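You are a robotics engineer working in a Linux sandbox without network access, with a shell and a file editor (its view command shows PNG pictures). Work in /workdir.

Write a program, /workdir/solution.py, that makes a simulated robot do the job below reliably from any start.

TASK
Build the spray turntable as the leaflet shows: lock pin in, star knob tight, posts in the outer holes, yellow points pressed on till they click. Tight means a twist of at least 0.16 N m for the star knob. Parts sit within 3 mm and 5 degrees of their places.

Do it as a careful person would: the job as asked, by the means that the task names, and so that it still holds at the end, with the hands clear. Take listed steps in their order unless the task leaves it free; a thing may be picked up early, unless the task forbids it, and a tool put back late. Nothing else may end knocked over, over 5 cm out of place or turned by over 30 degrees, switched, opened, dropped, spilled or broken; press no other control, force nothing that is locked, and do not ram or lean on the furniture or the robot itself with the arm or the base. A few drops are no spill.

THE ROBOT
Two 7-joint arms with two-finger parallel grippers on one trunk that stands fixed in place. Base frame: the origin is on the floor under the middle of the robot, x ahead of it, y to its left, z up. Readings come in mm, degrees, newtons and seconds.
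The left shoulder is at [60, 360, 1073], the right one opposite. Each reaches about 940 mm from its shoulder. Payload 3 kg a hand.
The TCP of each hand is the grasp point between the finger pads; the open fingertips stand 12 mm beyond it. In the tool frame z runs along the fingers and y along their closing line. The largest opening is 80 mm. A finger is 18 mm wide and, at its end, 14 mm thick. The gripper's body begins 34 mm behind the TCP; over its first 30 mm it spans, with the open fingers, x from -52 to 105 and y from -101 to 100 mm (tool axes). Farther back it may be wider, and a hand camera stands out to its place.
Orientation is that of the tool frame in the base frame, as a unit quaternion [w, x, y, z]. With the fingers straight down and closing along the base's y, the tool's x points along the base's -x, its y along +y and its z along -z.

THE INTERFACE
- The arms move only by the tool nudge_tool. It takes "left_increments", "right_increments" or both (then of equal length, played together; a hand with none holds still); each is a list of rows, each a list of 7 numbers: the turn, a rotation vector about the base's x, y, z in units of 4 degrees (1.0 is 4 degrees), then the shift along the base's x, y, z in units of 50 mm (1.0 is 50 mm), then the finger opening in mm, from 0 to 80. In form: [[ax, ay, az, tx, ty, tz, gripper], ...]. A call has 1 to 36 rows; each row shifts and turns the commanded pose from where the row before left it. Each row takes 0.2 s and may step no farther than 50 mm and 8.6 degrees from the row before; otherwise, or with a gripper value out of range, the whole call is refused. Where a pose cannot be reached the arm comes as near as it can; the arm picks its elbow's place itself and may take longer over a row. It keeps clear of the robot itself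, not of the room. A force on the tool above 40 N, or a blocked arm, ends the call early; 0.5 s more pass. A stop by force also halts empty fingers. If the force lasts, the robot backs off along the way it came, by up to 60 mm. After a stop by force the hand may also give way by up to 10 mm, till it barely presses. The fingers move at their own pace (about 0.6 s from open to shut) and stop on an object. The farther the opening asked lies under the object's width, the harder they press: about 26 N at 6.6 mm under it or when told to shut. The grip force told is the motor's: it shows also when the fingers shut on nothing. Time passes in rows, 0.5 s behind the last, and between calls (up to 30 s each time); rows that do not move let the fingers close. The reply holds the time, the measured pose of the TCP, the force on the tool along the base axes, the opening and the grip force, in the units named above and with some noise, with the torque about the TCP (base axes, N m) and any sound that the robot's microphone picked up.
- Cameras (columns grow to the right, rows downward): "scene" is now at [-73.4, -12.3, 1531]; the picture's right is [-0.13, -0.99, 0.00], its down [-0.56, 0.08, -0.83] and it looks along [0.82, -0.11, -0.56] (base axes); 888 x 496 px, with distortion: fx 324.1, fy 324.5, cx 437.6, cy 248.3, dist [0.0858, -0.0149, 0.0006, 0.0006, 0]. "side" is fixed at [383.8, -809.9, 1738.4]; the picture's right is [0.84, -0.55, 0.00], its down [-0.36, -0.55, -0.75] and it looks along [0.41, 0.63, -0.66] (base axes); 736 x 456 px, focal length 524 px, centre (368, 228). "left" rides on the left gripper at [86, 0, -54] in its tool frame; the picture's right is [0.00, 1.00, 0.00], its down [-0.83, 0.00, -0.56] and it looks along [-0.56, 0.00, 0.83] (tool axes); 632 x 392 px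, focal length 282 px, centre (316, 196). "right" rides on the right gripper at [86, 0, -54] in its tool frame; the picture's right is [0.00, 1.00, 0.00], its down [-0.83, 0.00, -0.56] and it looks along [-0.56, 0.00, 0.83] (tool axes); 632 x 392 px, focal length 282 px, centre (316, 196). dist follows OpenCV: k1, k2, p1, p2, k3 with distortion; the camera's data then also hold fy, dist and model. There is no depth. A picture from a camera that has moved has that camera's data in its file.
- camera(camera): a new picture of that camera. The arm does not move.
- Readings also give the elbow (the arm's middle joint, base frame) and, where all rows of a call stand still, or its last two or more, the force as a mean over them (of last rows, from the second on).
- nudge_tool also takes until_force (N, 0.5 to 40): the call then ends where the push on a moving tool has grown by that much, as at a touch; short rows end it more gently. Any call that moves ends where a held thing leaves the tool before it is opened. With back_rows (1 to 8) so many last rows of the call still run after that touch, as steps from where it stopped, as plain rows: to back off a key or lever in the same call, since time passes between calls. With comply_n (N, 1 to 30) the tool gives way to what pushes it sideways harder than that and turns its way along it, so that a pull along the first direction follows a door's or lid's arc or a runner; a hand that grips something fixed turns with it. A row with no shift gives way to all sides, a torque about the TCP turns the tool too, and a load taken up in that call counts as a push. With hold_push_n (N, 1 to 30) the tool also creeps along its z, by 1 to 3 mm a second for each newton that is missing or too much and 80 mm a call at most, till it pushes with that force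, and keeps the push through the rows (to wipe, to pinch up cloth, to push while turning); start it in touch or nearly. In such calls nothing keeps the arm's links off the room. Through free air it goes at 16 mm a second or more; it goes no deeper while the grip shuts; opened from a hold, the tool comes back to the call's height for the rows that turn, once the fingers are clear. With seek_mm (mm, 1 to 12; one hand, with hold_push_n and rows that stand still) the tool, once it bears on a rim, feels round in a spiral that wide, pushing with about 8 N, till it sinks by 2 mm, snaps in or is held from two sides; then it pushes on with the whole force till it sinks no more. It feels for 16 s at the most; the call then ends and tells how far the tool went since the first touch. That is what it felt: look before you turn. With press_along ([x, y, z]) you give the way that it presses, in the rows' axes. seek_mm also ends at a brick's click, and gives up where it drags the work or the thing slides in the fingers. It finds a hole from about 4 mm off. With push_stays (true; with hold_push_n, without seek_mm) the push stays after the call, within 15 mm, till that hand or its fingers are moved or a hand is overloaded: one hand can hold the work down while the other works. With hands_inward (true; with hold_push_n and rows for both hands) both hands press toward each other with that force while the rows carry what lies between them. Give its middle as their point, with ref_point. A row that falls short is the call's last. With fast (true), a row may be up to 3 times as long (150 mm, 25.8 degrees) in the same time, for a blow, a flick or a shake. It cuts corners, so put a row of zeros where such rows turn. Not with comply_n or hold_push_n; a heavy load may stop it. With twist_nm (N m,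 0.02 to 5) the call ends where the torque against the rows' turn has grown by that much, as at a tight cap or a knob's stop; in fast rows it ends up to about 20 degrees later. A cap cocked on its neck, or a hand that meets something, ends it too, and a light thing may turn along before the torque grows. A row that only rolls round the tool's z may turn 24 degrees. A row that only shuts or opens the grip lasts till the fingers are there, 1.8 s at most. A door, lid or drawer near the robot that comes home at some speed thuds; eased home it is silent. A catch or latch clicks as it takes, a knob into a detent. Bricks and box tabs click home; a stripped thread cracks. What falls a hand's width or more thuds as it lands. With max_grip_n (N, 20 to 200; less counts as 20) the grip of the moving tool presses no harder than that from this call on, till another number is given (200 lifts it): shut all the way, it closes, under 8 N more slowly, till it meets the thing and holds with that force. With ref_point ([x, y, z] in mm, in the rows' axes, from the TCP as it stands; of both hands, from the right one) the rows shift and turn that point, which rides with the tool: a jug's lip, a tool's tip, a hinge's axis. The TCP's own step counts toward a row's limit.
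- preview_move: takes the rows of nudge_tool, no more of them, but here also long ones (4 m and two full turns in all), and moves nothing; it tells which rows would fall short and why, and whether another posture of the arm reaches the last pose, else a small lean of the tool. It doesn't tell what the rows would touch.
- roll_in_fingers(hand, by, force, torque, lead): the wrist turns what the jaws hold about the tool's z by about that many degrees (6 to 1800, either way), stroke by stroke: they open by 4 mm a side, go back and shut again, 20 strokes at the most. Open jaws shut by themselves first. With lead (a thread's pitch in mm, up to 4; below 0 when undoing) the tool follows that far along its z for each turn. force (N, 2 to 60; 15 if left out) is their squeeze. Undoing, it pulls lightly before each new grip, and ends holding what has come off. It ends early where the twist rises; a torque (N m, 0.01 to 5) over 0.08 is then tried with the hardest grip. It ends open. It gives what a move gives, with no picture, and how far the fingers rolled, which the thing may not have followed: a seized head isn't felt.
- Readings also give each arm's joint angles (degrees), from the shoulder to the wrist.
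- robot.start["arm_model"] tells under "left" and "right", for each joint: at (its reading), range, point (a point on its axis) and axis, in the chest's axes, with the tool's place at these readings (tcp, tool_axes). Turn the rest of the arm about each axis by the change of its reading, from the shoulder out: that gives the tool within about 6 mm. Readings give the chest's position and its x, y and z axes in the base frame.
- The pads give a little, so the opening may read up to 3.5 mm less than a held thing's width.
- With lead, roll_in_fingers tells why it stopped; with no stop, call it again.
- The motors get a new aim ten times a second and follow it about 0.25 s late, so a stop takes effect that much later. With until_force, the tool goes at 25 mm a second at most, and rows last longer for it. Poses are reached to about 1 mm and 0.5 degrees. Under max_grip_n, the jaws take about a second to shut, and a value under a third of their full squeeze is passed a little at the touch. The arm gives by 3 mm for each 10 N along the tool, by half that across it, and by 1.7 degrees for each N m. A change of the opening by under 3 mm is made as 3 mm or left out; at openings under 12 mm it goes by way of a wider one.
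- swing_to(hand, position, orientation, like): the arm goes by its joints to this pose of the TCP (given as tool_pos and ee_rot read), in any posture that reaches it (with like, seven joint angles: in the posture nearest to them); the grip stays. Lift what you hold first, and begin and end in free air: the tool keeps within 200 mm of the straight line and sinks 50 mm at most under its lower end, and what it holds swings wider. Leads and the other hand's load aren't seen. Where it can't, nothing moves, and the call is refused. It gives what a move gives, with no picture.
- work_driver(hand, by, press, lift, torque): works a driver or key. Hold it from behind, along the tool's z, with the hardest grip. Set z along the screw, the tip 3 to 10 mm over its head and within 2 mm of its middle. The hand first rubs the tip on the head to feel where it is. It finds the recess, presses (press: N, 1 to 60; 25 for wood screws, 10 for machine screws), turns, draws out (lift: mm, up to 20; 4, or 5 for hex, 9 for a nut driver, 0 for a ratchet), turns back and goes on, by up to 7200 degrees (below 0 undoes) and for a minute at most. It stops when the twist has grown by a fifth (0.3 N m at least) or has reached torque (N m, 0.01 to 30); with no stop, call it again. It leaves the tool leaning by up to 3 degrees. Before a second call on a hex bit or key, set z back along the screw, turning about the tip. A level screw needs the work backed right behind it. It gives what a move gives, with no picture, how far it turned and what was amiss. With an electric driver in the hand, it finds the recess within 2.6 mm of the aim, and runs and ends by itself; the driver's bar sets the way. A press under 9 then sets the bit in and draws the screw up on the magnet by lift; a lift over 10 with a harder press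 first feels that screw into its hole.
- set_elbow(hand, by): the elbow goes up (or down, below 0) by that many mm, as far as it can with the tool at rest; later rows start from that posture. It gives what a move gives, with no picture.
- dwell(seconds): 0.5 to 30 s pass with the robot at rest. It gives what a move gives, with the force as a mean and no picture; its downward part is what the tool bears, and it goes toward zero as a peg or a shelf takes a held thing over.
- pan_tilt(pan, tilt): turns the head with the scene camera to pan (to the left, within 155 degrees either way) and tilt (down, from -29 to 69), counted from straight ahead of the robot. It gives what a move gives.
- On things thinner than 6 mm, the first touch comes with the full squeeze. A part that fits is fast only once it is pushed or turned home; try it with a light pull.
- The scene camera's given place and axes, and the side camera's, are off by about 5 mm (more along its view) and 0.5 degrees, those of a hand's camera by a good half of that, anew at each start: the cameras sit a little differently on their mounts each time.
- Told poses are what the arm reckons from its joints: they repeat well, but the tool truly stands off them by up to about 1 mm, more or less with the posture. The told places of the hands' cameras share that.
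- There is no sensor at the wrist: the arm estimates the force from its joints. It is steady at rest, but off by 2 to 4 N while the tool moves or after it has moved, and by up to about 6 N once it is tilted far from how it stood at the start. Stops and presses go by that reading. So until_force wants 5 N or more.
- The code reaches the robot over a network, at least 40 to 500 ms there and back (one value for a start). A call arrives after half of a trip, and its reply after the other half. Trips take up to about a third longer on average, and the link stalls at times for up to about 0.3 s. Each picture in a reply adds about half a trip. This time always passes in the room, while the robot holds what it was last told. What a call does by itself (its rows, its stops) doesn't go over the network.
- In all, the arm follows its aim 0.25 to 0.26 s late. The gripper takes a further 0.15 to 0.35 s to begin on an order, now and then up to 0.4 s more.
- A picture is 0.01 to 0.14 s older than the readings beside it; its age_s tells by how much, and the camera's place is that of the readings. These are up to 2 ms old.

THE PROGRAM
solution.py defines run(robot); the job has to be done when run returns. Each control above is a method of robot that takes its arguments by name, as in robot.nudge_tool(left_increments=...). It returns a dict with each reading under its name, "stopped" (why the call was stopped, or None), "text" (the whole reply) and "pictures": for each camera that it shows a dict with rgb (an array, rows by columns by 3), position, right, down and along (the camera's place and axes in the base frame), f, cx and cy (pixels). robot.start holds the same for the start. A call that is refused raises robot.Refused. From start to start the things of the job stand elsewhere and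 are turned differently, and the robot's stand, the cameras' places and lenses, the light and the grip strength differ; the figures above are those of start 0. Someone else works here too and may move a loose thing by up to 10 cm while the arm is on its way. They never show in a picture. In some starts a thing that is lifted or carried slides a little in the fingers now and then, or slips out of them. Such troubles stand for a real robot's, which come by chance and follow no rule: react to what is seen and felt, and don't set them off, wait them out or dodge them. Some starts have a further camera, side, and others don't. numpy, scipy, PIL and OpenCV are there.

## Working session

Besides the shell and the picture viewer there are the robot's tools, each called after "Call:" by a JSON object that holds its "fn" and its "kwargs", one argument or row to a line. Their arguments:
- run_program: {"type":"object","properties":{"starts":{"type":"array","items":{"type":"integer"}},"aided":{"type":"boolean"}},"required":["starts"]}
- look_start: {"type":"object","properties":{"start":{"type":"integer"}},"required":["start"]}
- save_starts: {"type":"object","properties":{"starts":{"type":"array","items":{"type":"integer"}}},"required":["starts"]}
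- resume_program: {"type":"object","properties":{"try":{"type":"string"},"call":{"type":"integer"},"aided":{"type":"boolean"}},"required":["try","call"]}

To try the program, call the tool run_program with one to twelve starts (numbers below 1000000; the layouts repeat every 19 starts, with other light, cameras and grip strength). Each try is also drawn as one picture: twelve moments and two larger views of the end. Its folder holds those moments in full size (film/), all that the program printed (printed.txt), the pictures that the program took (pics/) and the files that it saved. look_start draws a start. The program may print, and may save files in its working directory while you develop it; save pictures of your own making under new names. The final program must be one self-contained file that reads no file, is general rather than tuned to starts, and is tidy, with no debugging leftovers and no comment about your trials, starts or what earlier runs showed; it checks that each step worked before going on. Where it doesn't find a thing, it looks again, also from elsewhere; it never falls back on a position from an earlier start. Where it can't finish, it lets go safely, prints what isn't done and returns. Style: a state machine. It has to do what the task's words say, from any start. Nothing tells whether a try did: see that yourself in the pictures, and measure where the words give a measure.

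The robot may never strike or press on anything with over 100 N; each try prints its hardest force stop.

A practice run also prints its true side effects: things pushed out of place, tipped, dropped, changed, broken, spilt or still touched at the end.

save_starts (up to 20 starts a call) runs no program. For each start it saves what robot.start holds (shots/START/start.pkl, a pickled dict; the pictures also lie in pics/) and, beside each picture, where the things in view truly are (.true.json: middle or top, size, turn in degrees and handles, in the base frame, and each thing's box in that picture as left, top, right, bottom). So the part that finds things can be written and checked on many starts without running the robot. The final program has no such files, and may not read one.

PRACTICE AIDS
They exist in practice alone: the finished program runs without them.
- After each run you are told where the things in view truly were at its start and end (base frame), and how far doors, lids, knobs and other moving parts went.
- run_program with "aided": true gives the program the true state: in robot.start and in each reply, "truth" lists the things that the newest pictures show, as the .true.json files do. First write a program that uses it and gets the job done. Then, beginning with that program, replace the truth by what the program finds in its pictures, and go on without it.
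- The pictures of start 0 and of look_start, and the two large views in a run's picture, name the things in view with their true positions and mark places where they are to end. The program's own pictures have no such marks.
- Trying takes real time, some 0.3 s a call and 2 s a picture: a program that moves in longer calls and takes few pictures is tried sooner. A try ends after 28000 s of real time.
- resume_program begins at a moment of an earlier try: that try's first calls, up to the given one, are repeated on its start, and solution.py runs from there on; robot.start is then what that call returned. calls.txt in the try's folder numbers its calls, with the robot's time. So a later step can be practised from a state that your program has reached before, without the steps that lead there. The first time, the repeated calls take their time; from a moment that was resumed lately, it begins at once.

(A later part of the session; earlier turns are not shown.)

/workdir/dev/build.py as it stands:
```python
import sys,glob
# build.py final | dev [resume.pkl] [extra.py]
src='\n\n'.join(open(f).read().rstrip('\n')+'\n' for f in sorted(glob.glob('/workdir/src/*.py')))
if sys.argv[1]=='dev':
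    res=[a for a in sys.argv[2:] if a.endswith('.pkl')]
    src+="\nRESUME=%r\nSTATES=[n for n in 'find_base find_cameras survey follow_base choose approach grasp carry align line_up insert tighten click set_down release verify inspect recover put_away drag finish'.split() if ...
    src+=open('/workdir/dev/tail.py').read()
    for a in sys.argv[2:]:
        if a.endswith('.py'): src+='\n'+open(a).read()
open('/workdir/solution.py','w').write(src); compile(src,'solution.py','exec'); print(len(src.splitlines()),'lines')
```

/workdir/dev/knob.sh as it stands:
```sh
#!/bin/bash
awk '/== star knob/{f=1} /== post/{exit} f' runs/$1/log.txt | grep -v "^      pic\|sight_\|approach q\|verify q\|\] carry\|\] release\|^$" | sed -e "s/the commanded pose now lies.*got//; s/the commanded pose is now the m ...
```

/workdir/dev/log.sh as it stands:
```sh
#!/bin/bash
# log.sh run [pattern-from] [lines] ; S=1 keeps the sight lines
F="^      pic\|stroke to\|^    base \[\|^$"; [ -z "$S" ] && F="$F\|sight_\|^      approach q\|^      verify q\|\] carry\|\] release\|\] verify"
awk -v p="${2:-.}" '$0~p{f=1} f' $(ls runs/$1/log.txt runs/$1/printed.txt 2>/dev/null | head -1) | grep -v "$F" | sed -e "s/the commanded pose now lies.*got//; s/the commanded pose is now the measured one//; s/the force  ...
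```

Call:
{"fn": "run_program", "kwargs": {
  "starts": [109,110,111,112,113,114,115,117,118,119,125,135]
}}

```text
start 109: the program ran to its end; ended at 1547 s after 877 calls; force stops 0; side effects: none; picture: runs/039_start109/film.png
truly, at the start (base frame, mm): nylon roller middle [525.0, 250.0, 990.0], turned -89.0 degrees; nylon roller middle [525.0, 192.0, 990.0], turned -89.0 degrees; nylon roller middle [525.0, 134.0, 990.0], turned -89.0 degrees; nylon roller middle [525.0, 76.0, 990.0], turned -89.0 degrees; bronze bushing middle [595.0, 250.0, 996.0], turned -90.0 degrees; platter middle [730.0, 180.0, 994.0], turned -90.0 degrees; long arm middle [655.0, -530.0, 985.0], turned 0.0 degrees; short arm middle [620.0, -470.0, 985.0], turned 0.0 degrees; thick washer middle [595.0, 192.0, 985.0], turned -90.0 degrees; lock pin middle [595.0, 65.0, 1000.0], turned -90.0 degrees; riser post middle [520.0, -410.0, 999.0], turned -90.0 degrees; riser post middle [576.0, -410.0, 999.0], turned -90.0 degrees; riser post middle [632.0, -410.0, 999.0], turned -90.0 degrees; riser post middle [688.0, -410.0, 999.0], turned -90.0 degrees; star knob middle [595.0, 127.0, 989.0], turned -90.0 degrees; cone point middle [520.0, -347.0, 993.0], turned -90.0 degrees
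truly, at the end (base frame, mm): nylon roller middle [544.0, -135.0, 1008.0], turned 90.0 degrees; nylon roller middle [605.0, -197.0, 1008.0], turned 0.0 degrees; nylon roller middle [605.0, -73.0, 1008.0], turned 0.0 degrees; nylon roller middle [667.0, -135.0, 1008.0], turned 90.0 degrees; bronze bushing middle [605.0, -135.0, 1012.0], turned -111.0 degrees; platter middle [605.0, -135.0, 1040.0], turned -91.0 degrees; long arm middle [605.0, -134.0, 1049.0], turned 89.0 degrees; short arm middle [605.0, -135.0, 1048.0], turned -2.0 degrees; thick washer middle [605.0, -134.0, 1059.0], turned -71.0 degrees; lock pin middle [553.0, -186.0, 1023.0], turned -124.0 degrees; riser post middle [511.0, -132.0, 1065.0], turned -61.0 degrees; riser post middle [603.0, -267.0, 1066.0], turned -76.0 degrees; riser post middle [608.0, -2.0, 1066.0], turned -61.0 degrees; riser post middle [699.0, -138.0, 1066.0], turned -77.0 degrees; star knob middle [605.0, -135.0, 1075.0], turned -75.0 degrees; cone point middle [699.0, -138.0, 1097.0], turned -81.0 degrees
the knob holds against 0.53 N m
approach: the point is not where it was
no grasp suits the point as it lies
no grasp suits the point as it lies
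no grasp suits the point as it lies
no grasp suits the point as it lies
the turntable is built

start 110: the program ran to its end; ended at 1700 s after 891 calls; force stops 0; side effects: none; picture: runs/039_start110/film.png
truly, at the start (base frame, mm): nylon roller middle [625.0, 300.0, 990.0], turned -89.0 degrees; nylon roller middle [625.0, 242.0, 990.0], turned -89.0 degrees; nylon roller middle [625.0, 184.0, 990.0], turned -89.0 degrees; nylon roller middle [625.0, 126.0, 990.0], turned -89.0 degrees; bronze bushing middle [695.0, 300.0, 996.0], turned -90.0 degrees; platter middle [830.0, 230.0, 994.0], turned -90.0 degrees; long arm middle [755.0, -480.0, 985.0], turned 0.0 degrees; short arm middle [720.0, -420.0, 985.0], turned 0.0 degrees; thick washer middle [695.0, 242.0, 985.0], turned -90.0 degrees; lock pin middle [695.0, 115.0, 1000.0], turned -90.0 degrees; riser post middle [620.0, -360.0, 999.0], turned -90.0 degrees; riser post middle [676.0, -360.0, 999.0], turned -90.0 degrees; riser post middle [732.0, -360.0, 999.0], turned -90.0 degrees; riser post middle [788.0, -360.0, 999.0], turned -90.0 degrees; star knob middle [695.0, 177.0, 989.0], turned -90.0 degrees; cone point middle [620.0, -297.0, 993.0], turned -90.0 degrees
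truly, at the end (base frame, mm): nylon roller middle [705.0, -22.0, 1008.0], turned 0.0 degrees; nylon roller middle [642.0, -85.0, 1008.0], turned 89.0 degrees; nylon roller middle [704.0, -147.0, 1008.0], turned -180.0 degrees; nylon roller middle [767.0, -85.0, 1008.0], turned 90.0 degrees; bronze bushing middle [705.0, -84.0, 1012.0], turned -113.0 degrees; platter middle [705.0, -85.0, 1040.0], turned -91.0 degrees; long arm middle [705.0, -84.0, 1049.0], turned 89.0 degrees; short arm middle [705.0, -85.0, 1048.0], turned 178.0 degrees; thick washer middle [704.0, -85.0, 1059.0], turned -98.0 degrees; lock pin middle [653.0, -136.0, 1023.0], turned -105.0 degrees; riser post middle [706.0, 48.0, 1066.0], turned -60.0 degrees; riser post middle [611.0, -82.0, 1065.0], turned -61.0 degrees; riser post middle [703.0, -216.0, 1066.0], turned -76.0 degrees; riser post middle [799.0, -87.0, 1066.0], turned -77.0 degrees; star knob middle [705.0, -85.0, 1075.0], turned -76.0 degrees; cone point middle [706.0, 48.0, 1097.0], turned -61.0 degrees
approach: the platter is not where it was
the knob holds against 0.54 N m
the turntable is built

start 111: the program ran to its end; ended at 1458 s after 748 calls; force stops 0; side effects: none; picture: runs/039_start111/film.png
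truly, at the start (base frame, mm): nylon roller middle [575.0, 400.0, 990.0], turned -89.0 degrees; nylon roller middle [575.0, 342.0, 990.0], turned -89.0 degrees; nylon roller middle [575.0, 284.0, 990.0], turned -89.0 degrees; nylon roller middle [575.0, 226.0, 990.0], turned -89.0 degrees; bronze bushing middle [645.0, 400.0, 996.0], turned -90.0 degrees; platter middle [780.0, 330.0, 994.0], turned -90.0 degrees; long arm middle [705.0, -380.0, 985.0], turned 0.0 degrees; short arm middle [670.0, -320.0, 985.0], turned 0.0 degrees; thick washer middle [645.0, 342.0, 985.0], turned -90.0 degrees; lock pin middle [645.0, 215.0, 1000.0], turned -90.0 degrees; riser post middle [570.0, -260.0, 999.0], turned -90.0 degrees; riser post middle [626.0, -260.0, 999.0], turned -90.0 degrees; riser post middle [682.0, -260.0, 999.0], turned -90.0 degrees; riser post middle [738.0, -260.0, 999.0], turned -90.0 degrees; star knob middle [645.0, 277.0, 989.0], turned -90.0 degrees; cone point middle [570.0, -197.0, 993.0], turned -90.0 degrees
truly, at the end (base frame, mm): nylon roller middle [655.0, 78.0, 1008.0], turned 0.0 degrees; nylon roller middle [717.0, 15.0, 1008.0], turned -90.0 degrees; nylon roller middle [655.0, -46.0, 1008.0], turned 0.0 degrees; nylon roller middle [593.0, 15.0, 1008.0], turned 89.0 degrees; bronze bushing middle [655.0, 15.0, 1012.0], turned -148.0 degrees; platter middle [656.0, 16.0, 1040.0], turned -91.0 degrees; long arm middle [656.0, 15.0, 1048.0], turned 89.0 degrees; short arm middle [655.0, 16.0, 1048.0], turned 179.0 degrees; thick washer middle [655.0, 15.0, 1059.0], turned -92.0 degrees; lock pin middle [603.0, -36.0, 1023.0], turned -90.0 degrees; riser post middle [658.0, 147.0, 1065.0], turned -62.0 degrees; riser post middle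 [749.0, 13.0, 1065.0], turned -91.0 degrees; riser post middle [652.0, -117.0, 1065.0], turned -76.0 degrees; riser post middle [562.0, 18.0, 1065.0], turned -59.0 degrees; star knob middle [655.0, 15.0, 1075.0], turned -131.0 degrees; cone point middle [749.0, 13.0, 1096.0], turned -92.0 degrees
the knob holds against 0.46 N m
the turntable is built

start 112: the program ran to its end; ended at 1480 s after 769 calls; force stops 0; side effects: none; picture: runs/039_start112/film.png
truly, at the start (base frame, mm): nylon roller middle [575.0, 300.0, 990.0], turned -89.0 degrees; nylon roller middle [575.0, 242.0, 990.0], turned -89.0 degrees; nylon roller middle [575.0, 184.0, 990.0], turned -89.0 degrees; nylon roller middle [575.0, 126.0, 990.0], turned -89.0 degrees; bronze bushing middle [645.0, 300.0, 996.0], turned -90.0 degrees; platter middle [780.0, 230.0, 994.0], turned -90.0 degrees; long arm middle [705.0, -480.0, 985.0], turned 0.0 degrees; short arm middle [670.0, -420.0, 985.0], turned 0.0 degrees; thick washer middle [645.0, 242.0, 985.0], turned -90.0 degrees; lock pin middle [645.0, 115.0, 1000.0], turned -90.0 degrees; riser post middle [570.0, -360.0, 999.0], turned -90.0 degrees; riser post middle [626.0, -360.0, 999.0], turned -90.0 degrees; riser post middle [682.0, -360.0, 999.0], turned -90.0 degrees; riser post middle [738.0, -360.0, 999.0], turned -90.0 degrees; star knob middle [645.0, 177.0, 989.0], turned -90.0 degrees; cone point middle [570.0, -297.0, 993.0], turned -90.0 degrees
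truly, at the end (base frame, mm): nylon roller middle [655.0, -23.0, 1008.0], turned 0.0 degrees; nylon roller middle [593.0, -85.0, 1008.0], turned -90.0 degrees; nylon roller middle [655.0, -147.0, 1008.0], turned 0.0 degrees; nylon roller middle [717.0, -85.0, 1008.0], turned 90.0 degrees; bronze bushing middle [655.0, -85.0, 1012.0], turned -111.0 degrees; platter middle [654.0, -85.0, 1040.0], turned -91.0 degrees; long arm middle [655.0, -84.0, 1049.0], turned 89.0 degrees; short arm middle [655.0, -85.0, 1048.0], turned -1.0 degrees; thick washer middle [656.0, -85.0, 1059.0], turned -73.0 degrees; lock pin middle [603.0, -136.0, 1023.0], turned -79.0 degrees; riser post middle [748.0, -87.0, 1065.0], turned -92.0 degrees; riser post middle [561.0, -83.0, 1066.0], turned -62.0 degrees; riser post middle [653.0, -216.0, 1066.0], turned -75.0 degrees; riser post middle [656.0, 48.0, 1066.0], turned -60.0 degrees; star knob middle [655.0, -85.0, 1075.0], turned -79.0 degrees; cone point middle [748.0, -87.0, 1097.0], turned -62.0 degrees
approach: the platter is not where it was
the short arm stopped 13.3 mm short of its seat
the knob holds against 0.59 N m
the turntable is built

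start 113: the program ran to its end; ended at 1407 s after 859 calls; force stops 0; side effects: none; picture: runs/039_start113/film.png
truly, at the start (base frame, mm): nylon roller middle [625.0, 300.0, 990.0], turned -89.0 degrees; nylon roller middle [625.0, 242.0, 990.0], turned -89.0 degrees; nylon roller middle [625.0, 184.0, 990.0], turned -89.0 degrees; nylon roller middle [625.0, 126.0, 990.0], turned -89.0 degrees; bronze bushing middle [695.0, 300.0, 996.0], turned -90.0 degrees; platter middle [830.0, 230.0, 994.0], turned -90.0 degrees; long arm middle [755.0, -480.0, 985.0], turned 0.0 degrees; short arm middle [720.0, -420.0, 985.0], turned 0.0 degrees; thick washer middle [695.0, 242.0, 985.0], turned -90.0 degrees; lock pin middle [695.0, 115.0, 1000.0], turned -90.0 degrees; riser post middle [620.0, -360.0, 999.0], turned -90.0 degrees; riser post middle [676.0, -360.0, 999.0], turned -90.0 degrees; riser post middle [732.0, -360.0, 999.0], turned -90.0 degrees; riser post middle [788.0, -360.0, 999.0], turned -90.0 degrees; star knob middle [695.0, 177.0, 989.0], turned -90.0 degrees; cone point middle [620.0, -297.0, 993.0], turned -90.0 degrees
truly, at the end (base frame, mm): nylon roller middle [705.0, -22.0, 1008.0], turned 179.0 degrees; nylon roller middle [643.0, -84.0, 1008.0], turned 90.0 degrees; nylon roller middle [704.0, -146.0, 1008.0], turned 180.0 degrees; nylon roller middle [767.0, -85.0, 1008.0], turned 90.0 degrees; bronze bushing middle [705.0, -85.0, 1012.0], turned -112.0 degrees; platter middle [705.0, -84.0, 1040.0], turned -90.0 degrees; long arm middle [705.0, -84.0, 1049.0], turned 90.0 degrees; short arm middle [705.0, -84.0, 1048.0], turned 179.0 degrees; thick washer middle [705.0, -84.0, 1059.0], turned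 -105.0 degrees; lock pin middle [653.0, -136.0, 1023.0], turned -104.0 degrees; riser post middle [705.0, 48.0, 1066.0], turned -60.0 degrees; riser post middle [611.0, -83.0, 1065.0], turned -61.0 degrees; riser post middle [705.0, -216.0, 1066.0], turned -75.0 degrees; riser post middle [799.0, -86.0, 1066.0], turned -92.0 degrees; star knob middle [705.0, -85.0, 1075.0], turned -78.0 degrees; cone point middle [705.0, 48.0, 1097.0], turned -63.0 degrees
the knob holds against 0.60 N m
the turntable is built

start 114: the program ran to its end; ended at 1956 s after 936 calls; force stops 0; side effects: none; picture: runs/039_start114/film.png
truly, at the start (base frame, mm): nylon roller middle [675.0, 300.0, 990.0], turned -89.0 degrees; nylon roller middle [675.0, 242.0, 990.0], turned -89.0 degrees; nylon roller middle [675.0, 184.0, 990.0], turned -89.0 degrees; nylon roller middle [675.0, 126.0, 990.0], turned -89.0 degrees; bronze bushing middle [745.0, 300.0, 996.0], turned -90.0 degrees; platter middle [880.0, 230.0, 994.0], turned -90.0 degrees; long arm middle [805.0, -480.0, 985.0], turned 0.0 degrees; short arm middle [770.0, -420.0, 985.0], turned 0.0 degrees; thick washer middle [745.0, 242.0, 985.0], turned -90.0 degrees; lock pin middle [745.0, 115.0, 1000.0], turned -90.0 degrees; riser post middle [670.0, -360.0, 999.0], turned -90.0 degrees; riser post middle [726.0, -360.0, 999.0], turned -90.0 degrees; riser post middle [782.0, -360.0, 999.0], turned -90.0 degrees; riser post middle [838.0, -360.0, 999.0], turned -90.0 degrees; star knob middle [745.0, 177.0, 989.0], turned -90.0 degrees; cone point middle [670.0, -297.0, 993.0], turned -90.0 degrees
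truly, at the end (base frame, mm): nylon roller middle [755.0, -23.0, 1008.0], turned 0.0 degrees; nylon roller middle [693.0, -85.0, 1008.0], turned -90.0 degrees; nylon roller middle [755.0, -147.0, 1008.0], turned 27.0 degrees; nylon roller middle [817.0, -85.0, 1008.0], turned 90.0 degrees; bronze bushing middle [755.0, -85.0, 1012.0], turned -114.0 degrees; platter middle [756.0, -85.0, 1040.0], turned -90.0 degrees; long arm middle [755.0, -85.0, 1049.0], turned 90.0 degrees; short arm middle [755.0, -85.0, 1049.0], turned 179.0 degrees; thick washer middle [755.0, -84.0, 1060.0], turned -97.0 degrees; lock pin middle [703.0, -136.0, 1023.0], turned -82.0 degrees; riser post middle [849.0, -85.0, 1066.0], turned -60.0 degrees; riser post middle [756.0, -216.0, 1066.0], turned -76.0 degrees; riser post middle [755.0, 47.0, 1066.0], turned -59.0 degrees; riser post middle [661.0, -84.0, 1066.0], turned -90.0 degrees; star knob middle [755.0, -85.0, 1075.0], turned 22.0 degrees; cone point middle [755.0, 47.0, 1097.0], turned -70.0 degrees
approach: the platter is not where it was
approach: the platter is not where it was
the knob holds against 1.12 N m
the turntable is built

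start 115: the program ran to its end; ended at 1449 s after 757 calls; force stops 0; side effects: none; picture: runs/039_start115/film.png
truly, at the start (base frame, mm): nylon roller middle [525.0, 350.0, 990.0], turned -89.0 degrees; nylon roller middle [525.0, 292.0, 990.0], turned -89.0 degrees; nylon roller middle [525.0, 234.0, 990.0], turned -89.0 degrees; nylon roller middle [525.0, 176.0, 990.0], turned -89.0 degrees; bronze bushing middle [595.0, 350.0, 996.0], turned -90.0 degrees; platter middle [730.0, 280.0, 994.0], turned -90.0 degrees; long arm middle [655.0, -430.0, 985.0], turned 0.0 degrees; short arm middle [620.0, -370.0, 985.0], turned 0.0 degrees; thick washer middle [595.0, 292.0, 985.0], turned -90.0 degrees; lock pin middle [595.0, 165.0, 1000.0], turned -90.0 degrees; riser post middle [520.0, -310.0, 999.0], turned -90.0 degrees; riser post middle [576.0, -310.0, 999.0], turned -90.0 degrees; riser post middle [632.0, -310.0, 999.0], turned -90.0 degrees; riser post middle [688.0, -310.0, 999.0], turned -90.0 degrees; star knob middle [595.0, 227.0, 989.0], turned -90.0 degrees; cone point middle [520.0, -247.0, 993.0], turned -90.0 degrees
truly, at the end (base frame, mm): nylon roller middle [668.0, -35.0, 1008.0], turned -90.0 degrees; nylon roller middle [605.0, -98.0, 1008.0], turned 0.0 degrees; nylon roller middle [543.0, -35.0, 1008.0], turned -90.0 degrees; nylon roller middle [605.0, 27.0, 1008.0], turned 180.0 degrees; bronze bushing middle [605.0, -35.0, 1012.0], turned -127.0 degrees; platter middle [605.0, -34.0, 1040.0], turned -91.0 degrees; long arm middle [605.0, -35.0, 1049.0], turned 89.0 degrees; short arm middle [606.0, -34.0, 1048.0], turned -1.0 degrees; thick washer middle [605.0, -35.0, 1059.0], turned -93.0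 degrees; lock pin middle [553.0, -86.0, 1023.0], turned -85.0 degrees; riser post middle [511.0, -33.0, 1065.0], turned -61.0 degrees; riser post middle [604.0, -167.0, 1066.0], turned -76.0 degrees; riser post middle [607.0, 98.0, 1066.0], turned -46.0 degrees; riser post middle [699.0, -37.0, 1065.0], turned -76.0 degrees; star knob middle [605.0, -35.0, 1075.0], turned -104.0 degrees; cone point middle [607.0, 98.0, 1097.0], turned -66.0 degrees
approach: the short arm is not where it was
the knob holds against 0.38 N m
the turntable is built

start 117: the program ran to its end; ended at 1234 s after 748 calls; force stops 0; side effects: none; picture: runs/039_start117/film.png
truly, at the start (base frame, mm): nylon roller middle [525.0, 400.0, 990.0], turned -89.0 degrees; nylon roller middle [525.0, 342.0, 990.0], turned -89.0 degrees; nylon roller middle [525.0, 284.0, 990.0], turned -89.0 degrees; nylon roller middle [525.0, 226.0, 990.0], turned -89.0 degrees; bronze bushing middle [595.0, 400.0, 996.0], turned -90.0 degrees; platter middle [730.0, 330.0, 994.0], turned -90.0 degrees; long arm middle [655.0, -380.0, 985.0], turned 0.0 degrees; short arm middle [620.0, -320.0, 985.0], turned 0.0 degrees; thick washer middle [595.0, 342.0, 985.0], turned -90.0 degrees; lock pin middle [595.0, 215.0, 1000.0], turned -90.0 degrees; riser post middle [520.0, -260.0, 999.0], turned -90.0 degrees; riser post middle [576.0, -260.0, 999.0], turned -90.0 degrees; riser post middle [632.0, -260.0, 999.0], turned -90.0 degrees; riser post middle [688.0, -260.0, 999.0], turned -90.0 degrees; star knob middle [595.0, 277.0, 989.0], turned -90.0 degrees; cone point middle [520.0, -197.0, 993.0], turned -90.0 degrees
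truly, at the end (base frame, mm): nylon roller middle [605.0, -47.0, 1008.0], turned 180.0 degrees; nylon roller middle [667.0, 14.0, 1008.0], turned -90.0 degrees; nylon roller middle [543.0, 15.0, 1008.0], turned -90.0 degrees; nylon roller middle [605.0, 77.0, 1008.0], turned -180.0 degrees; bronze bushing middle [605.0, 15.0, 1012.0], turned -125.0 degrees; platter middle [605.0, 16.0, 1040.0], turned -90.0 degrees; long arm middle [605.0, 15.0, 1048.0], turned 89.0 degrees; short arm middle [605.0, 15.0, 1048.0], turned -1.0 degrees; thick washer middle [605.0, 15.0, 1059.0], turned -93.0 degrees; lock pin middle [553.0, -36.0, 1023.0], turned -91.0 degrees; riser post middle [699.0, 14.0, 1065.0], turned -90.0 degrees; riser post middle [606.0, 147.0, 1065.0], turned -60.0 degrees; riser post middle [603.0, -117.0, 1065.0], turned -75.0 degrees; riser post middle [511.0, 17.0, 1065.0], turned -59.0 degrees; star knob middle [605.0, 15.0, 1075.0], turned -116.0 degrees; cone point middle [699.0, 14.0, 1097.0], turned -98.0 degrees
the knob holds against 0.40 N m
the turntable is built

start 118: the program ran to its end; ended at 671 s after 519 calls; force stops 0; side effects: none; picture: runs/039_start118/film.png
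truly, at the start (base frame, mm): nylon roller middle [525.0, 350.0, 990.0], turned -89.0 degrees; nylon roller middle [525.0, 292.0, 990.0], turned -89.0 degrees; nylon roller middle [525.0, 234.0, 990.0], turned -89.0 degrees; nylon roller middle [525.0, 176.0, 990.0], turned -89.0 degrees; bronze bushing middle [595.0, 350.0, 996.0], turned -90.0 degrees; platter middle [730.0, 280.0, 994.0], turned -90.0 degrees; long arm middle [655.0, -430.0, 985.0], turned 0.0 degrees; short arm middle [620.0, -370.0, 985.0], turned 0.0 degrees; thick washer middle [595.0, 292.0, 985.0], turned -90.0 degrees; lock pin middle [595.0, 165.0, 1000.0], turned -90.0 degrees; riser post middle [520.0, -310.0, 999.0], turned -90.0 degrees; riser post middle [576.0, -310.0, 999.0], turned -90.0 degrees; riser post middle [632.0, -310.0, 999.0], turned -90.0 degrees; riser post middle [688.0, -310.0, 999.0], turned -90.0 degrees; star knob middle [595.0, 227.0, 989.0], turned -90.0 degrees; cone point middle [520.0, -247.0, 993.0], turned -90.0 degrees
truly, at the end (base frame, mm): nylon roller middle [544.0, -35.0, 1008.0], turned 90.0 degrees; nylon roller middle [605.0, -98.0, 1008.0], turned 0.0 degrees; nylon roller middle [605.0, 27.0, 1008.0], turned 0.0 degrees; nylon roller middle [666.0, -35.0, 1008.0], turned -90.0 degrees; bronze bushing middle [605.0, -35.0, 1012.0], turned -99.0 degrees; platter middle [730.0, 280.0, 994.0], turned -90.0 degrees; long arm middle [655.0, -430.0, 985.0], turned 0.0 degrees; short arm middle [620.0, -370.0, 985.0], turned 0.0 degrees; thick washer middle [595.0, 292.0, 985.0], turned -90.0 degrees; lock pin middle [595.0, 165.0, 1000.0], turned -90.0 degrees; riser post middle [520.0, -310.0, 999.0], turned -90.0 degrees; riser post middle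 [576.0, -310.0, 999.0], turned -90.0 degrees; riser post middle [632.0, -310.0, 999.0], turned -90.0 degrees; riser post middle [688.0, -310.0, 999.0], turned -90.0 degrees; star knob middle [595.0, 227.0, 989.0], turned -90.0 degrees; cone point middle [520.0, -247.0, 993.0], turned -90.0 degrees
no grasp suits the platter as it lies
no grasp suits the platter as it lies
no grasp suits the platter as it lies
no grasp suits the platter as it lies
no grasp suits the platter as it lies
no grasp suits the platter as it lies
no grasp suits the platter as it lies
no grasp suits the platter as it lies
no grasp suits the platter as it lies
no grasp suits the platter as it lies
no grasp suits the platter as it lies
no grasp suits the platter as it lies
no grasp suits the platter as it lies
no grasp suits the platter as it lies
giving up: platter on the bushing did not work in 14 tries
not done: platter on the bushing; lock pin in; long arm in the hub; sh

start 119: the program ran to its end; ended at 2293 s after 1441 calls; force stops 0; side effects: tt post2 on the floor; tt post3 on the floor; picture: runs/039_start119/film.png
truly, at the start (base frame, mm): nylon roller middle [675.0, 300.0, 990.0], turned -89.0 degrees; nylon roller middle [675.0, 242.0, 990.0], turned -89.0 degrees; nylon roller middle [675.0, 184.0, 990.0], turned -89.0 degrees; nylon roller middle [675.0, 126.0, 990.0], turned -89.0 degrees; bronze bushing middle [745.0, 300.0, 996.0], turned -90.0 degrees; platter middle [880.0, 230.0, 994.0], turned -90.0 degrees; long arm middle [805.0, -480.0, 985.0], turned 0.0 degrees; short arm middle [770.0, -420.0, 985.0], turned 0.0 degrees; thick washer middle [745.0, 242.0, 985.0], turned -90.0 degrees; lock pin middle [745.0, 115.0, 1000.0], turned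 -90.0 degrees; riser post middle [670.0, -360.0, 999.0], turned -90.0 degrees; riser post middle [726.0, -360.0, 999.0], turned -90.0 degrees; riser post middle [782.0, -360.0, 999.0], turned -90.0 degrees; riser post middle [838.0, -360.0, 999.0], turned -90.0 degrees; star knob middle [745.0, 177.0, 989.0], turned -90.0 degrees; cone point middle [670.0, -297.0, 993.0], turned -90.0 degrees
truly, at the end (base frame, mm): nylon roller middle [755.0, -23.0, 1008.0], turned 0.0 degrees; nylon roller middle [692.0, -85.0, 1008.0], turned 90.0 degrees; nylon roller middle [755.0, -147.0, 1008.0], turned 0.0 degrees; nylon roller middle [816.0, -85.0, 1008.0], turned 90.0 degrees; bronze bushing middle [755.0, -85.0, 1012.0], turned -117.0 degrees; platter middle [754.0, -85.0, 1040.0], turned -91.0 degrees; long arm middle [755.0, -85.0, 1049.0], turned 89.0 degrees; short arm middle [755.0, -85.0, 1049.0], turned 179.0 degrees; thick washer middle [754.0, -85.0, 1060.0], turned -108.0 degrees; lock pin middle [703.0, -136.0, 1023.0], turned -103.0 degrees; riser post middle [763.0, -275.0, 986.0], turned 81.0 degrees; riser post middle [875.0, -228.0, 986.0], turned -7.0 degrees; riser post middle [630.0, -110.0, 10.0], turned 77.0 degrees; riser post middle [717.0, -10.0, 10.0], turned 15.0 degrees; star knob middle [755.0, -85.0, 1076.0], turned -74.0 degrees; cone point middle [817.0, -253.0, 993.0], turned -175.0 degrees
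approach: the platter is not where it was
approach: the platter is not where it was
the knob holds against 1.09 N m
verify: the point is not seen to be home
verify: the point is not seen to be home
verify: the point is not seen to be home
grasp: the fingers met something on the way down
grasp: the fingers met something on the way down
verify: the point is not seen to be home
no grasp suits the point as it lies
no grasp suits the point as it lies
no grasp suits the point as it lies
no grasp suits the point as it lies
no grasp suits the point as it lies
no grasp suits the point as it lies
no grasp suits the point as it lies
no grasp suits the point as it lies
giving up: point 1 clicked on did not work in 14 tries
not done: point 1 clicked on; point 2 clicked on; point 3 clicked on;

start 125: the program ran to its end; ended at 1513 s after 910 calls; force stops 0; side effects: none; picture: runs/039_start125/film.png
truly, at the start (base frame, mm): nylon roller middle [675.0, 350.0, 990.0], turned -89.0 degrees; nylon roller middle [675.0, 292.0, 990.0], turned -89.0 degrees; nylon roller middle [675.0, 234.0, 990.0], turned -89.0 degrees; nylon roller middle [675.0, 176.0, 990.0], turned -89.0 degrees; bronze bushing middle [745.0, 350.0, 996.0], turned -90.0 degrees; platter middle [880.0, 280.0, 994.0], turned -90.0 degrees; long arm middle [805.0, -430.0, 985.0], turned 0.0 degrees; short arm middle [770.0, -370.0, 985.0], turned 0.0 degrees; thick washer middle [745.0, 292.0, 985.0], turned -90.0 degrees; lock pin middle [745.0, 165.0, 1000.0], turned -90.0 degrees; riser post middle [670.0, -310.0, 999.0], turned -90.0 degrees; riser post middle [726.0, -310.0, 999.0], turned -90.0 degrees; riser post middle [782.0, -310.0, 999.0], turned -90.0 degrees; riser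 post middle [838.0, -310.0, 999.0], turned -90.0 degrees; star knob middle [745.0, 227.0, 989.0], turned -90.0 degrees; cone point middle [670.0, -247.0, 993.0], turned -90.0 degrees
truly, at the end (base frame, mm): nylon roller middle [817.0, -35.0, 1008.0], turned 90.0 degrees; nylon roller middle [755.0, 27.0, 1008.0], turned 0.0 degrees; nylon roller middle [692.0, -35.0, 1008.0], turned 90.0 degrees; nylon roller middle [754.0, -98.0, 1008.0], turned 0.0 degrees; bronze bushing middle [754.0, -35.0, 1012.0], turned -114.0 degrees; platter middle [755.0, -35.0, 1040.0], turned -90.0 degrees; long arm middle [755.0, -35.0, 1049.0], turned 90.0 degrees; short arm middle [754.0, -35.0, 1048.0], turned 179.0 degrees; thick washer middle [755.0, -35.0, 1059.0], turned -122.0 degrees; lock pin middle [703.0, -87.0, 1023.0], turned -90.0 degrees; riser post middle [755.0, -168.0, 1066.0], turned -76.0 degrees; riser post middle [848.0, -37.0, 1065.0], turned -59.0 degrees; riser post middle [661.0, -35.0, 1066.0], turned -61.0 degrees; riser post middle [754.0, 96.0, 1066.0], turned -61.0 degrees; star knob middle [755.0, -35.0, 1075.0], turned -76.0 degrees; cone point middle [755.0, -168.0, 1097.0], turned -81.0 degrees
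the knob holds against 0.37 N m
the turntable is built

start 135: the program ran to its end; ended at 1239 s after 718 calls; force stops 0; side effects: none; picture: runs/039_start135/film.png
truly, at the start (base frame, mm): nylon roller middle [513.0, -230.0, 990.0], turned -134.0 degrees; nylon roller middle [472.0, -271.0, 990.0], turned -134.0 degrees; nylon roller middle [431.0, -312.0, 990.0], turned -134.0 degrees; nylon roller middle [390.0, -353.0, 990.0], turned -134.0 degrees; bronze bushing middle [562.0, -279.0, 996.0], turned -135.0 degrees; platter middle [608.0, -424.0, 994.0], turned -135.0 degrees; long arm middle [53.0, -873.0, 985.0], turned -45.0 degrees; short arm middle [71.0, -806.0, 985.0], turned -45.0 degrees; thick washer middle [521.0, -320.0, 985.0], turned -135.0 degrees; lock pin middle [431.0, -410.0, 1000.0], turned -135.0 degrees; riser post middle [43.0, -693.0, 999.0], turned -135.0 degrees; riser post middle [82.0, -733.0, 999.0], turned -135.0 degrees; riser post middle [122.0, -772.0, 999.0], turned -135.0 degrees; riser post middle [161.0, -812.0, 999.0], turned -135.0 degrees; star knob middle [475.0, -366.0, 989.0], turned -135.0 degrees; cone point middle [87.0, -648.0, 993.0], turned -135.0 degrees
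truly, at the end (base frame, mm): nylon roller middle [253.0, -602.0, 1008.0], turned 135.0 degrees; nylon roller middle [341.0, -515.0, 1008.0], turned -45.0 degrees; nylon roller middle [341.0, -603.0, 1008.0], turned -135.0 degrees; nylon roller middle [253.0, -515.0, 1008.0], turned 45.0 degrees; bronze bushing middle [297.0, -559.0, 1012.0], turned 173.0 degrees; platter middle [297.0, -559.0, 1040.0], turned -134.0 degrees; long arm middle [298.0, -559.0, 1049.0], turned 46.0 degrees; short arm middle [297.0, -559.0, 1048.0], turned -45.0 degrees; thick washer middle [297.0, -558.0, 1059.0], turned 178.0 degrees; lock pin middle [224.0, -559.0, 1023.0], turned -164.0 degrees; riser post middle [231.0, -492.0, 1066.0], turned -90.0 degrees; riser post middle [363.0, -626.0, 1065.0], turned -90.0 degrees; riser post middle [390.0, -465.0, 1066.0], turned -73.0 degrees; riser post middle [205.0, -653.0, 1066.0], turned -149.0 degrees; star knob middle [297.0, -559.0, 1075.0], turned -120.0 degrees; cone point middle [231.0, -492.0, 1097.0], turned -70.0 degrees
the knob holds against 0.48 N m
the turntable is built
```

```bash
cd /workdir; dev/log.sh 039_start118 . 30; echo ...; dev/log.sh 039_start118 "done: bushing" 24
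```

```text
[0 t0 c1.7] find_base 
[68 t90 c12.5] find_cameras 
[94 t129 c7.6] survey 
 platter [123.85 314.7 17.85] lean 0 
 roller [-79.58 210.83 14. ] lean 90 
 roller [-79.62 268.98 14. ] lean 90 
 roller [-79.35 327.24 14. ] lean 90 
 roller [-79.15 385.74 14. ] lean 90 
 star knob [ -9.89 261.91 13.28] lean 0 
 post [ 28.26 -275.11 23.4 ] lean 0 
 post [ -28.01 -275.13 23.4 ] lean 0 
 post [ 84.65 -275.03 23.4 ] lean 0 
 post [ -84.27 -275.15 23.4 ] lean 0 
 point [ 28.56 -211.69 17. ] lean 0 
 point [ 85.08 -211.68 17. ] lean 0 
 point [ -27.8 -211.81 17. ] lean 0 
 point [ -84.1 -211.85 17. ] lean 0 
 lock pin [ -9.57 199.76 24.4 ] lean 0 
 bushing [ -9.26 385.46 20. ] lean 0 
 washer [ -9.51 327.23 9. ] lean 0 
 long arm [ 49.97 -394.97 9. ] lean 0 
 short arm [ 15.48 -335.11 9. ] lean 0 
 SEARCH platter 0.67; roller 0.69; roller 0.68; roller 0.64; roller 0.68; star knob 0.77; post 0.76; post 0.74; post 0.79; post 0.70; point 0.88; point 0.85; point 0.87; point 0.95; lock pin
[94 t129 c0.3] choose == roller 1 in its fork: right cost 1.3 grip [3. 0. 0.] yaw -0 lean 0 -> yaw -0 lean 0
[97 t142 c0.2] approach 
[104 t152 c0.0] grasp w 27.2 gf 27 q [ 30. 35. 25. 83. -15. 65. 58.]
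[111 t160 c0.1] align inhand [-0.3 0.03 -0.49 -0. 0.23 0.01] seat [-0.2 -0.13 -0.27]
 #112 ["row 16 (right hand): TOUCH; "] [667.3, -35.9, 1016.3] [1.9, 0.6, 0.0]
[114 t166 c0.2] insert inhand [-0.3 0.03 -0.49 -0. 0.23 0.01] seat [-0.2 -0.13 -0.27] at [ 0.53 -0.09 0.47] q [ 12. 29. 19. 89. -10. 64. 34.]
done: roller 1 in its fork
...
done: bushing on the spindle
[226 t331 c0.3] choose 
no grasp suits the platter as it lies
[226 t331 c0.1] drag 
 pushed_base q0.00 d [0. 0. 0.] r [0. 0. 0.]
 pushed_base q0.00 d [-24.05 -23.95 0. ] r [0. 0. 0.]
 pushed_base q0.00 d [-12.02 -11.98 0. ] r [ -0. -0. -30.]
[238 t345 c1.2] survey 
 platter [124.03 314.78 17.85] lean 0 
 SEARCH platter 0.62 missing []
[238 t345 c0.0] choose 
no grasp suits the platter as it lies
[238 t345 c0.1] drag 
 pushed_base q0.00 d [0. 0. 0.] r [0. 0. 0.]
 pushed_base q0.00 d [-24.05 -23.95 0. ] r [0. 0. 0.]
 pushed_base q0.00 d [-12.02 -11.98 0. ] r [ -0. -0. -30.]
[250 t358 c1.1] survey 
 platter [123.78 314.85 17.85] lean 0 
 SEARCH platter 0.63 missing []
[250 t358 c0.0] choose 
no grasp suits the platter as it lies
[250 t358 c0.1] drag 
 pushed_base q0.57 d [0.21 0.08 0.25] r [-0. 0. 0.01]
 pushed_base q0.56 d [0.36 0.22 0. ] r [-0. 0. 0.]
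```

```bash
cd /workdir && S=1 dev/log.sh 039_start119 "== post 4" 75; dev/knob.sh 039_start119 | tail -12
```

```text
[705 t1199 c0.1] choose == post 4 in its outer hole: right cost 0.0 grip [ 0. 0. 29.] yaw 0 lean 0 -> yaw 29 lean 0
 approach q0.80 d [-0.52 -0.04 -0. ] r [-0. -0. 0.]
[708 t1204 c0.1] approach 
[714 t1213 c0.0] grasp w 20.0 gf 30 q [-19. 38. 27. 77. -17. 69. 8.]
[717 t1219 c0.1] carry 
 sight_held q0.74 d [0.97 0.31 0.34] r [ 0.3 -0.65 -0. ]
 sight_host q0.73 d [0.71 0.66 0.01] r [ 0. 0. -0.73]
[723 t1224 c0.1] align inhand [-0.34 -0.19 -0.53 0.06 -0.72 0. ] seat [0.71 0.66 0.01]
 sight_held q0.73 d [ 0.1 0.15 -0.1 ] r [-0. -0.03 0. ]
[725 t1228 c0.0] insert inhand [-0.33 -0.1 -0.52 0.08 -0.74 0. ] seat [0.71 0.66 0.01] at [-0.34 0.13 -0.53] q [ -8. 26. 41. 90. -17. 72. 6.]
[729 t1234 c0.0] release 
 sight_host q0.73 d [0.66 0.43 0.01] r [0. 0. 1.17]
 verify q0.80 d [0.23 0.2 0.75] r [-0.06 -0.2 0. ]
done: post 4 in its outer hole
[730 t1234 c0.1] verify 
[730 t1234 c0.4] choose == point 1 clicked on: right cost 11.7 grip [-1.5 0. 15.6] yaw 3 lean 30 -> yaw 30 lean 30
 approach q0.73 d [ 1.11 -0.27 0. ] r [-0. 0. -0.]
[733 t1238 c0.1] approach 
[741 t1249 c0.0] grasp w 23.1 gf 31 q [-21. 9. 25. 132. -22. 10. 21.]
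[744 t1255 c0.1] carry 
 sight_held q0.77 d [-0.23 -0.3 1.26] r [ 0.5 -0.84 0. ]
 sight_host q0.28 d [3.84 1.4 0.11] r [-0. 0. 0.]
 sight_held q0.82 d [-0.32 -0.17 0.14] r [ 0.46 -0.78 -0. ]
 sight_host q0.23 d [-0.06 0.42 0. ] r [-0. -0. 0.]
[753 t1263 c0.1] align inhand [-0.67 -0.1 -1.1 -0.02 -1.88 0.01] seat [3.84 1.4 0.11]
 sight_held q0.84 d [-0.28 -0.16 0.11] r [ 0.3 -0.49 0. ]
[755 t1265 c0.0] insert inhand [-0.69 -0.09 -1.16 -0.03 -2.46 0.02] seat [3.84 1.4 0.11] at [-0.11 0.27 1.12] q [ -2. 46. 33. 62. -23. 50. -3.]
 #757 [] ['heard: thud'] [851.2, -84.5, 1095.6] [-1.4, -1.6, 2.1]
[759 t1270 c0.0] release 
 sight_host q0.12 d [0.53 0.29 0. ] r [-0. -0. 0.]
 verify q0.34 d [0.01 0.03 1.14] r [0.64 0.54 0. ]
verify: the point is not seen to be home
[761 t1273 c0.0] recover 
 pushed_base q0.49 d [-0.22 0.15 0.49] r [-0. -0. 0.02]
 pushed_base q0.47 d [-0.13 0.18 0. ] r [-0. -0. 0.]
 pushed_base q0.48 d [-0.16 0.29 0. ] r [-0. -0. 0.06]
[773 t1285 c3.2] survey 
 point [ 27.23 -40.32 62.16] lean 15 
 SEARCH point 0.00; point 0.00; point 0.00; point 0.49 missing []
[773 t1285 c0.3] choose == point 1 clicked on: right cost 11.7 grip [-1.5 0. 15.6] yaw 12 lean 30 -> yaw 30 lean 30
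 approach q0.93 d [0.1 0.03 0. ] r [ 0. 0. -0.]
[776 t1292 c0.1] approach 
[781 t1302 c0.0] grasp w 22.9 gf 31 q [-25. 19. 30. 120. -17. 14. 5.]
[784 t1308 c0.1] carry 
 sight_held q0.73 d [-0.25 -0.27 0.31] r [ 0.45 -0.79 0. ]
 sight_host q0.26 d [3.28 1.07 0.09] r [-0. 0. 0.]
[790 t1314 c0.1] align inhand [-0.14 -0.09 -0.22 0.01 -0.91 -0. ] seat [0. 0. 0.]
 sight_held q0.86 d [-0.34 -0.21 0.08] r [ 0.46 -0.78 -0. ]
[792 t1316 c0.0] insert inhand [-0.15 -0.08 -0.24 -0. -1.82 0. ] seat [0. 0. 0.] at [0.25 0.78 0.86] q [ -2. 44. 32. 65. -21. 48. -3.]
[796 t1322 c0.0] release 
 sight_host q0.18 d [-1.94 -2.21 -0.03] r [ 0. -0. -0.]
 verify q0.21 d [ 0.07 -0.08 -0.23] r [0.42 0.29 0. ]
verify: the point is not seen to be home
[798 t1324 c0.0] recover 
 pushed_base q0.53 d [-0.19 0.29 0.4 ] r [-0. -0. 0.04]
 pushed_base q0.51 d [-0.18 0.27 0. ] r [ 0. -0. 0.]
 pushed_base q0.52 d [-0.21 0.38 0. ] r [ 0. -0. 0.07]
[810 t1337 c1.7] survey 
 point [ 44.98 -91.56 17. ] lean 0 
 SEARCH point 0.66 missing []
[810 t1337 c0.3] choose == point 1 clicked on: right cost 11.7 grip [-1.5 0. 15.6] yaw -9 lean 30 -> yaw 30 lean 30
 approach q0.69 d [0.83 3.3 0. ] r [ 0. 0. -0.01]
[813 t1344 c0.1] approach 
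[819 t1353 c0.0] grasp w 23.1 gf 31 q [ -9. 35. 16. 91. -31. 29. 35.]
[822 t1358 c0.1] carry 
 sight_held q0.64 d [-0.35 -0.38 0.56] r [ 0.54 -0.93 -0.01]
 sight_held q0.88 d [-0.29 -0.34 0.8 ] r [ 1.86 -3.16 -0.02]
 sight_host q0.25 d [-2.52 -1.86 -0.05] r [-0. -0. -0.]
[828 t1364 c0.1] align inhand [-0.27 -0.13 -0.42 -0.01 -1.08 0.01] seat [0. 0. 0.]
 #831 SEEK ['the right : [3.2, -0.3, -0.8]'] [850.4, -86.4, 1097.7] [1.4, 0.2, 10.6]
 sight_held q0.74 d [-0.16 -0.11 0.61] r [ 0.03 -0.02 -0. ]
[832 t1384 c0.1] insert inhand [-0.59 -0.14 -0.93 -0.02 -1.11 0.01] seat [0. 0. 0.] at [ 2.81 -0.15 3.27] q [ -2. 45. 33. 64. -22. 48. -3.]
[836 t1390 c0.0] release 
 sight_host q0.19 d [-1.8 0.14 -0.02] r [ 0. -0. -0.]
 verify q0.20 d [ 0.32 -0.5 1.03] r [ 1.12 0.7 -0. ]
[415 t694 c0.1] insert inhand [-0.21 -0.16 -0.31 -0.05 -1.32 0. ] seat [ 0.9 -0.32 -0.04] at [ 0.01 -0.21 0.57] q [ 29. 51. 13. 44. -22. 71. 40.]
90.1/-0.5,-0.6 91.6/-0.2,0.3 90.1/-0.5,0.4 90.6/-0.6,-0.7 90.7/-0.5,0.4 89.4/-0.6,-0.4 89.8/-0.4,-0.5 89.9/-0.6,0.1 89.1/-0.2,-0.1 89.6/-0.6,-0.5 88.3/-0.4,0.4 88.6/-0.6,-0.4 88.2/-0.7,-0.1 87.9/-0.5,0.4 88.1/-0.8,-0.5 87.8/-0.5,0.8 87.4/-0.7,0.6 87.5/-0.7,0.4 87.1/-0.4,-1.1 86.9/-0.3,0.5 86.7/0.7,0.4 86.8/-0.1,0.6 87.9/-0.4,-1.2 87.7/-0.4,-1.1 86.4/0.4,-0.0 85.1/-0.5,0.3 85.5/-0.8,0.3 85.2/-0.9,-0.4 84.9/0.2,-0.3 84.7/0.4,-0.1 84.2/-0.3,-1.3 83.9/-0.4,-1.1 83.8/-0.4,0.1 83.7/-0.4,0.2 84.3/-0.4,0.1 83.3/-0.5,-0.6 
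 #610 ['row 7 (left hand): TWIST; '] [756.7, -86.3, 1083.1] [1.5, 0.5, -0.7]
83.2/-0.6,0.2 
the knob holds against 1.09 N m
[613 t1068 c0.7] tighten 
done: star knob tight
[616 t1071 c0.1] verify 
 pushed_base q0.52 d [-0.27 0.15 0.62] r [ 0. -0. 0.02]
 pushed_base q0.48 d [-0.7 0.24 0. ] r [0. 0. 0.]
 pushed_base q0.53 d [-0.46 -0.2 0. ] r [ 0. 0. -0.91]
[630 t1093 c1.1] follow_base moved [0. 0. 0.] yaw 0.0
```

```bash
cd /workdir && python3 dev/build.py final && ls -ld --time-style=full-iso runs/039_start109 runs/039_start135 runs/039_start135/film.png
```

```text
2284 lines
drwxr-xr-x 4 agent agent    4096 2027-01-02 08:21:15.958121389 +0000 runs/039_start109
drwxr-xr-x 4 agent agent    4096 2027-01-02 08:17:02.642110705 +0000 runs/039_start135
-rw-r--r-- 1 agent agent 1575211 1970-01-01 00:00:00.000000000 +0000 runs/039_start135/film.png
```

Call:
{"fn": "run_program", "kwargs": {
  "starts": [120,121]
}}

```text
start 120: the program ran to its end; ended at 1718 s after 1035 calls; force stops 0; side effects: none; picture: runs/040_start120/film.png
truly, at the start (base frame, mm): nylon roller middle [625.0, 300.0, 990.0], turned -89.0 degrees; nylon roller middle [625.0, 242.0, 990.0], turned -89.0 degrees; nylon roller middle [625.0, 184.0, 990.0], turned -89.0 degrees; nylon roller middle [625.0, 126.0, 990.0], turned -89.0 degrees; bronze bushing middle [695.0, 300.0, 996.0], turned -90.0 degrees; platter middle [830.0, 230.0, 994.0], turned -90.0 degrees; long arm middle [755.0, -480.0, 985.0], turned 0.0 degrees; short arm middle [720.0, -420.0, 985.0], turned 0.0 degrees; thick washer middle [695.0, 242.0, 985.0], turned -90.0 degrees; lock pin middle [695.0, 115.0, 1000.0], turned -90.0 degrees; riser post middle [620.0, -360.0, 999.0], turned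 -90.0 degrees; riser post middle [676.0, -360.0, 999.0], turned -90.0 degrees; riser post middle [732.0, -360.0, 999.0], turned -90.0 degrees; riser post middle [788.0, -360.0, 999.0], turned -90.0 degrees; star knob middle [695.0, 177.0, 989.0], turned -90.0 degrees; cone point middle [620.0, -297.0, 993.0], turned -90.0 degrees
truly, at the end (base frame, mm): nylon roller middle [705.0, -23.0, 1008.0], turned 0.0 degrees; nylon roller middle [643.0, -85.0, 1008.0], turned 90.0 degrees; nylon roller middle [705.0, -148.0, 1008.0], turned 180.0 degrees; nylon roller middle [766.0, -86.0, 1008.0], turned -90.0 degrees; bronze bushing middle [705.0, -85.0, 1012.0], turned -109.0 degrees; platter middle [705.0, -85.0, 1040.0], turned -90.0 degrees; long arm middle [705.0, -85.0, 1048.0], turned 90.0 degrees; short arm middle [705.0, -85.0, 1048.0], turned 179.0 degrees; thick washer middle [705.0, -85.0, 1059.0], turned -108.0 degrees; lock pin middle [653.0, -137.0, 1023.0], turned -103.0 degrees; riser post middle [704.0, 47.0, 1065.0], turned -60.0 degrees; riser post middle [799.0, -86.0, 1065.0], turned 179.0 degrees; riser post middle [706.0, -217.0, 1065.0], turned -75.0 degrees; riser post middle [611.0, -84.0, 1065.0], turned -60.0 degrees; star knob middle [705.0, -85.0, 1075.0], turned -114.0 degrees; cone point middle [799.0, -86.0, 1097.0], turned -84.0 degrees
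done: roller 1 in its fork
done: roller 2 in its fork
done: roller 3 in its fork
done: roller 4 in its fork
done: bushing on the spindle
done: platter on the bushing
done: lock pin in
done: long arm in the hub
carry: the part has left the fingers
the short arm stopped 15.1 mm short of its seat
the short arm stopped 35.0 mm short of its seat
align: the short arm has slid too far in the fingers
done: short arm in the hub
done: washer on the spindle
the knob holds against 0.37 N m
done: star knob tight
done: post 1 in its outer hole
done: post 2 in its outer hole
done: post 3 in its outer hole
done: post 4 in its outer hole
done: point 1 clicked on
done: point 2 clicked on
done: point 3 clicked on
approach: the point is not where it was
done: point 4 clicked on
the turntable is built

start 121: the program ran to its end; ended at 1572 s after 821 calls; force stops 0; side effects: none; picture: runs/040_start121/film.png
truly, at the start (base frame, mm): nylon roller middle [575.0, 300.0, 990.0], turned -89.0 degrees; nylon roller middle [575.0, 242.0, 990.0], turned -89.0 degrees; nylon roller middle [575.0, 184.0, 990.0], turned -89.0 degrees; nylon roller middle [575.0, 126.0, 990.0], turned -89.0 degrees; bronze bushing middle [645.0, 300.0, 996.0], turned -90.0 degrees; platter middle [780.0, 230.0, 994.0], turned -90.0 degrees; long arm middle [705.0, -480.0, 985.0], turned 0.0 degrees; short arm middle [670.0, -420.0, 985.0], turned 0.0 degrees; thick washer middle [645.0, 242.0, 985.0], turned -90.0 degrees; lock pin middle [645.0, 115.0, 1000.0], turned -90.0 degrees; riser post middle [570.0, -360.0, 999.0], turned -90.0 degrees; riser post middle [626.0, -360.0, 999.0], turned -90.0 degrees; riser post middle [682.0, -360.0, 999.0], turned -90.0 degrees;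 riser post middle [738.0, -360.0, 999.0], turned -90.0 degrees; star knob middle [645.0, 177.0, 989.0], turned -90.0 degrees; cone point middle [570.0, -297.0, 993.0], turned -90.0 degrees
truly, at the end (base frame, mm): nylon roller middle [655.0, -23.0, 1008.0], turned 0.0 degrees; nylon roller middle [592.0, -85.0, 1008.0], turned -90.0 degrees; nylon roller middle [655.0, -147.0, 1008.0], turned 0.0 degrees; nylon roller middle [716.0, -86.0, 1008.0], turned -90.0 degrees; bronze bushing middle [655.0, -85.0, 1012.0], turned -123.0 degrees; platter middle [655.0, -85.0, 1040.0], turned -90.0 degrees; long arm middle [655.0, -85.0, 1049.0], turned 90.0 degrees; short arm middle [654.0, -85.0, 1049.0], turned 0.0 degrees; thick washer middle [655.0, -85.0, 1060.0], turned -67.0 degrees; lock pin middle [603.0, -137.0, 1023.0], turned -76.0 degrees; riser post middle [656.0, -218.0, 1066.0], turned -74.0 degrees; riser post middle [748.0, -85.0, 1066.0], turned 180.0 degrees; riser post middle [560.0, -84.0, 1066.0], turned -32.0 degrees; riser post middle [654.0, 46.0, 1066.0], turned -57.0 degrees; star knob middle [655.0, -85.0, 1075.0], turned -53.0 degrees; cone point middle [654.0, 46.0, 1097.0], turned -72.0 degrees
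done: roller 1 in its fork
done: roller 2 in its fork
done: roller 3 in its fork
done: roller 4 in its fork
done: bushing on the spindle
done: platter on the bushing
done: lock pin in
done: long arm in the hub
grasp: the fingers stopped at 0.0 mm, not at 20
done: short arm in the hub
done: washer on the spindle
the knob holds against 0.37 N m
done: star knob tight
done: post 1 in its outer hole
done: post 2 in its outer hole
done: post 3 in its outer hole
done: post 4 in its outer hole
done: point 1 clicked on
done: point 2 clicked on
done: point 3 clicked on
carry: the part has left the fingers
done: point 4 clicked on
the turntable is built
```

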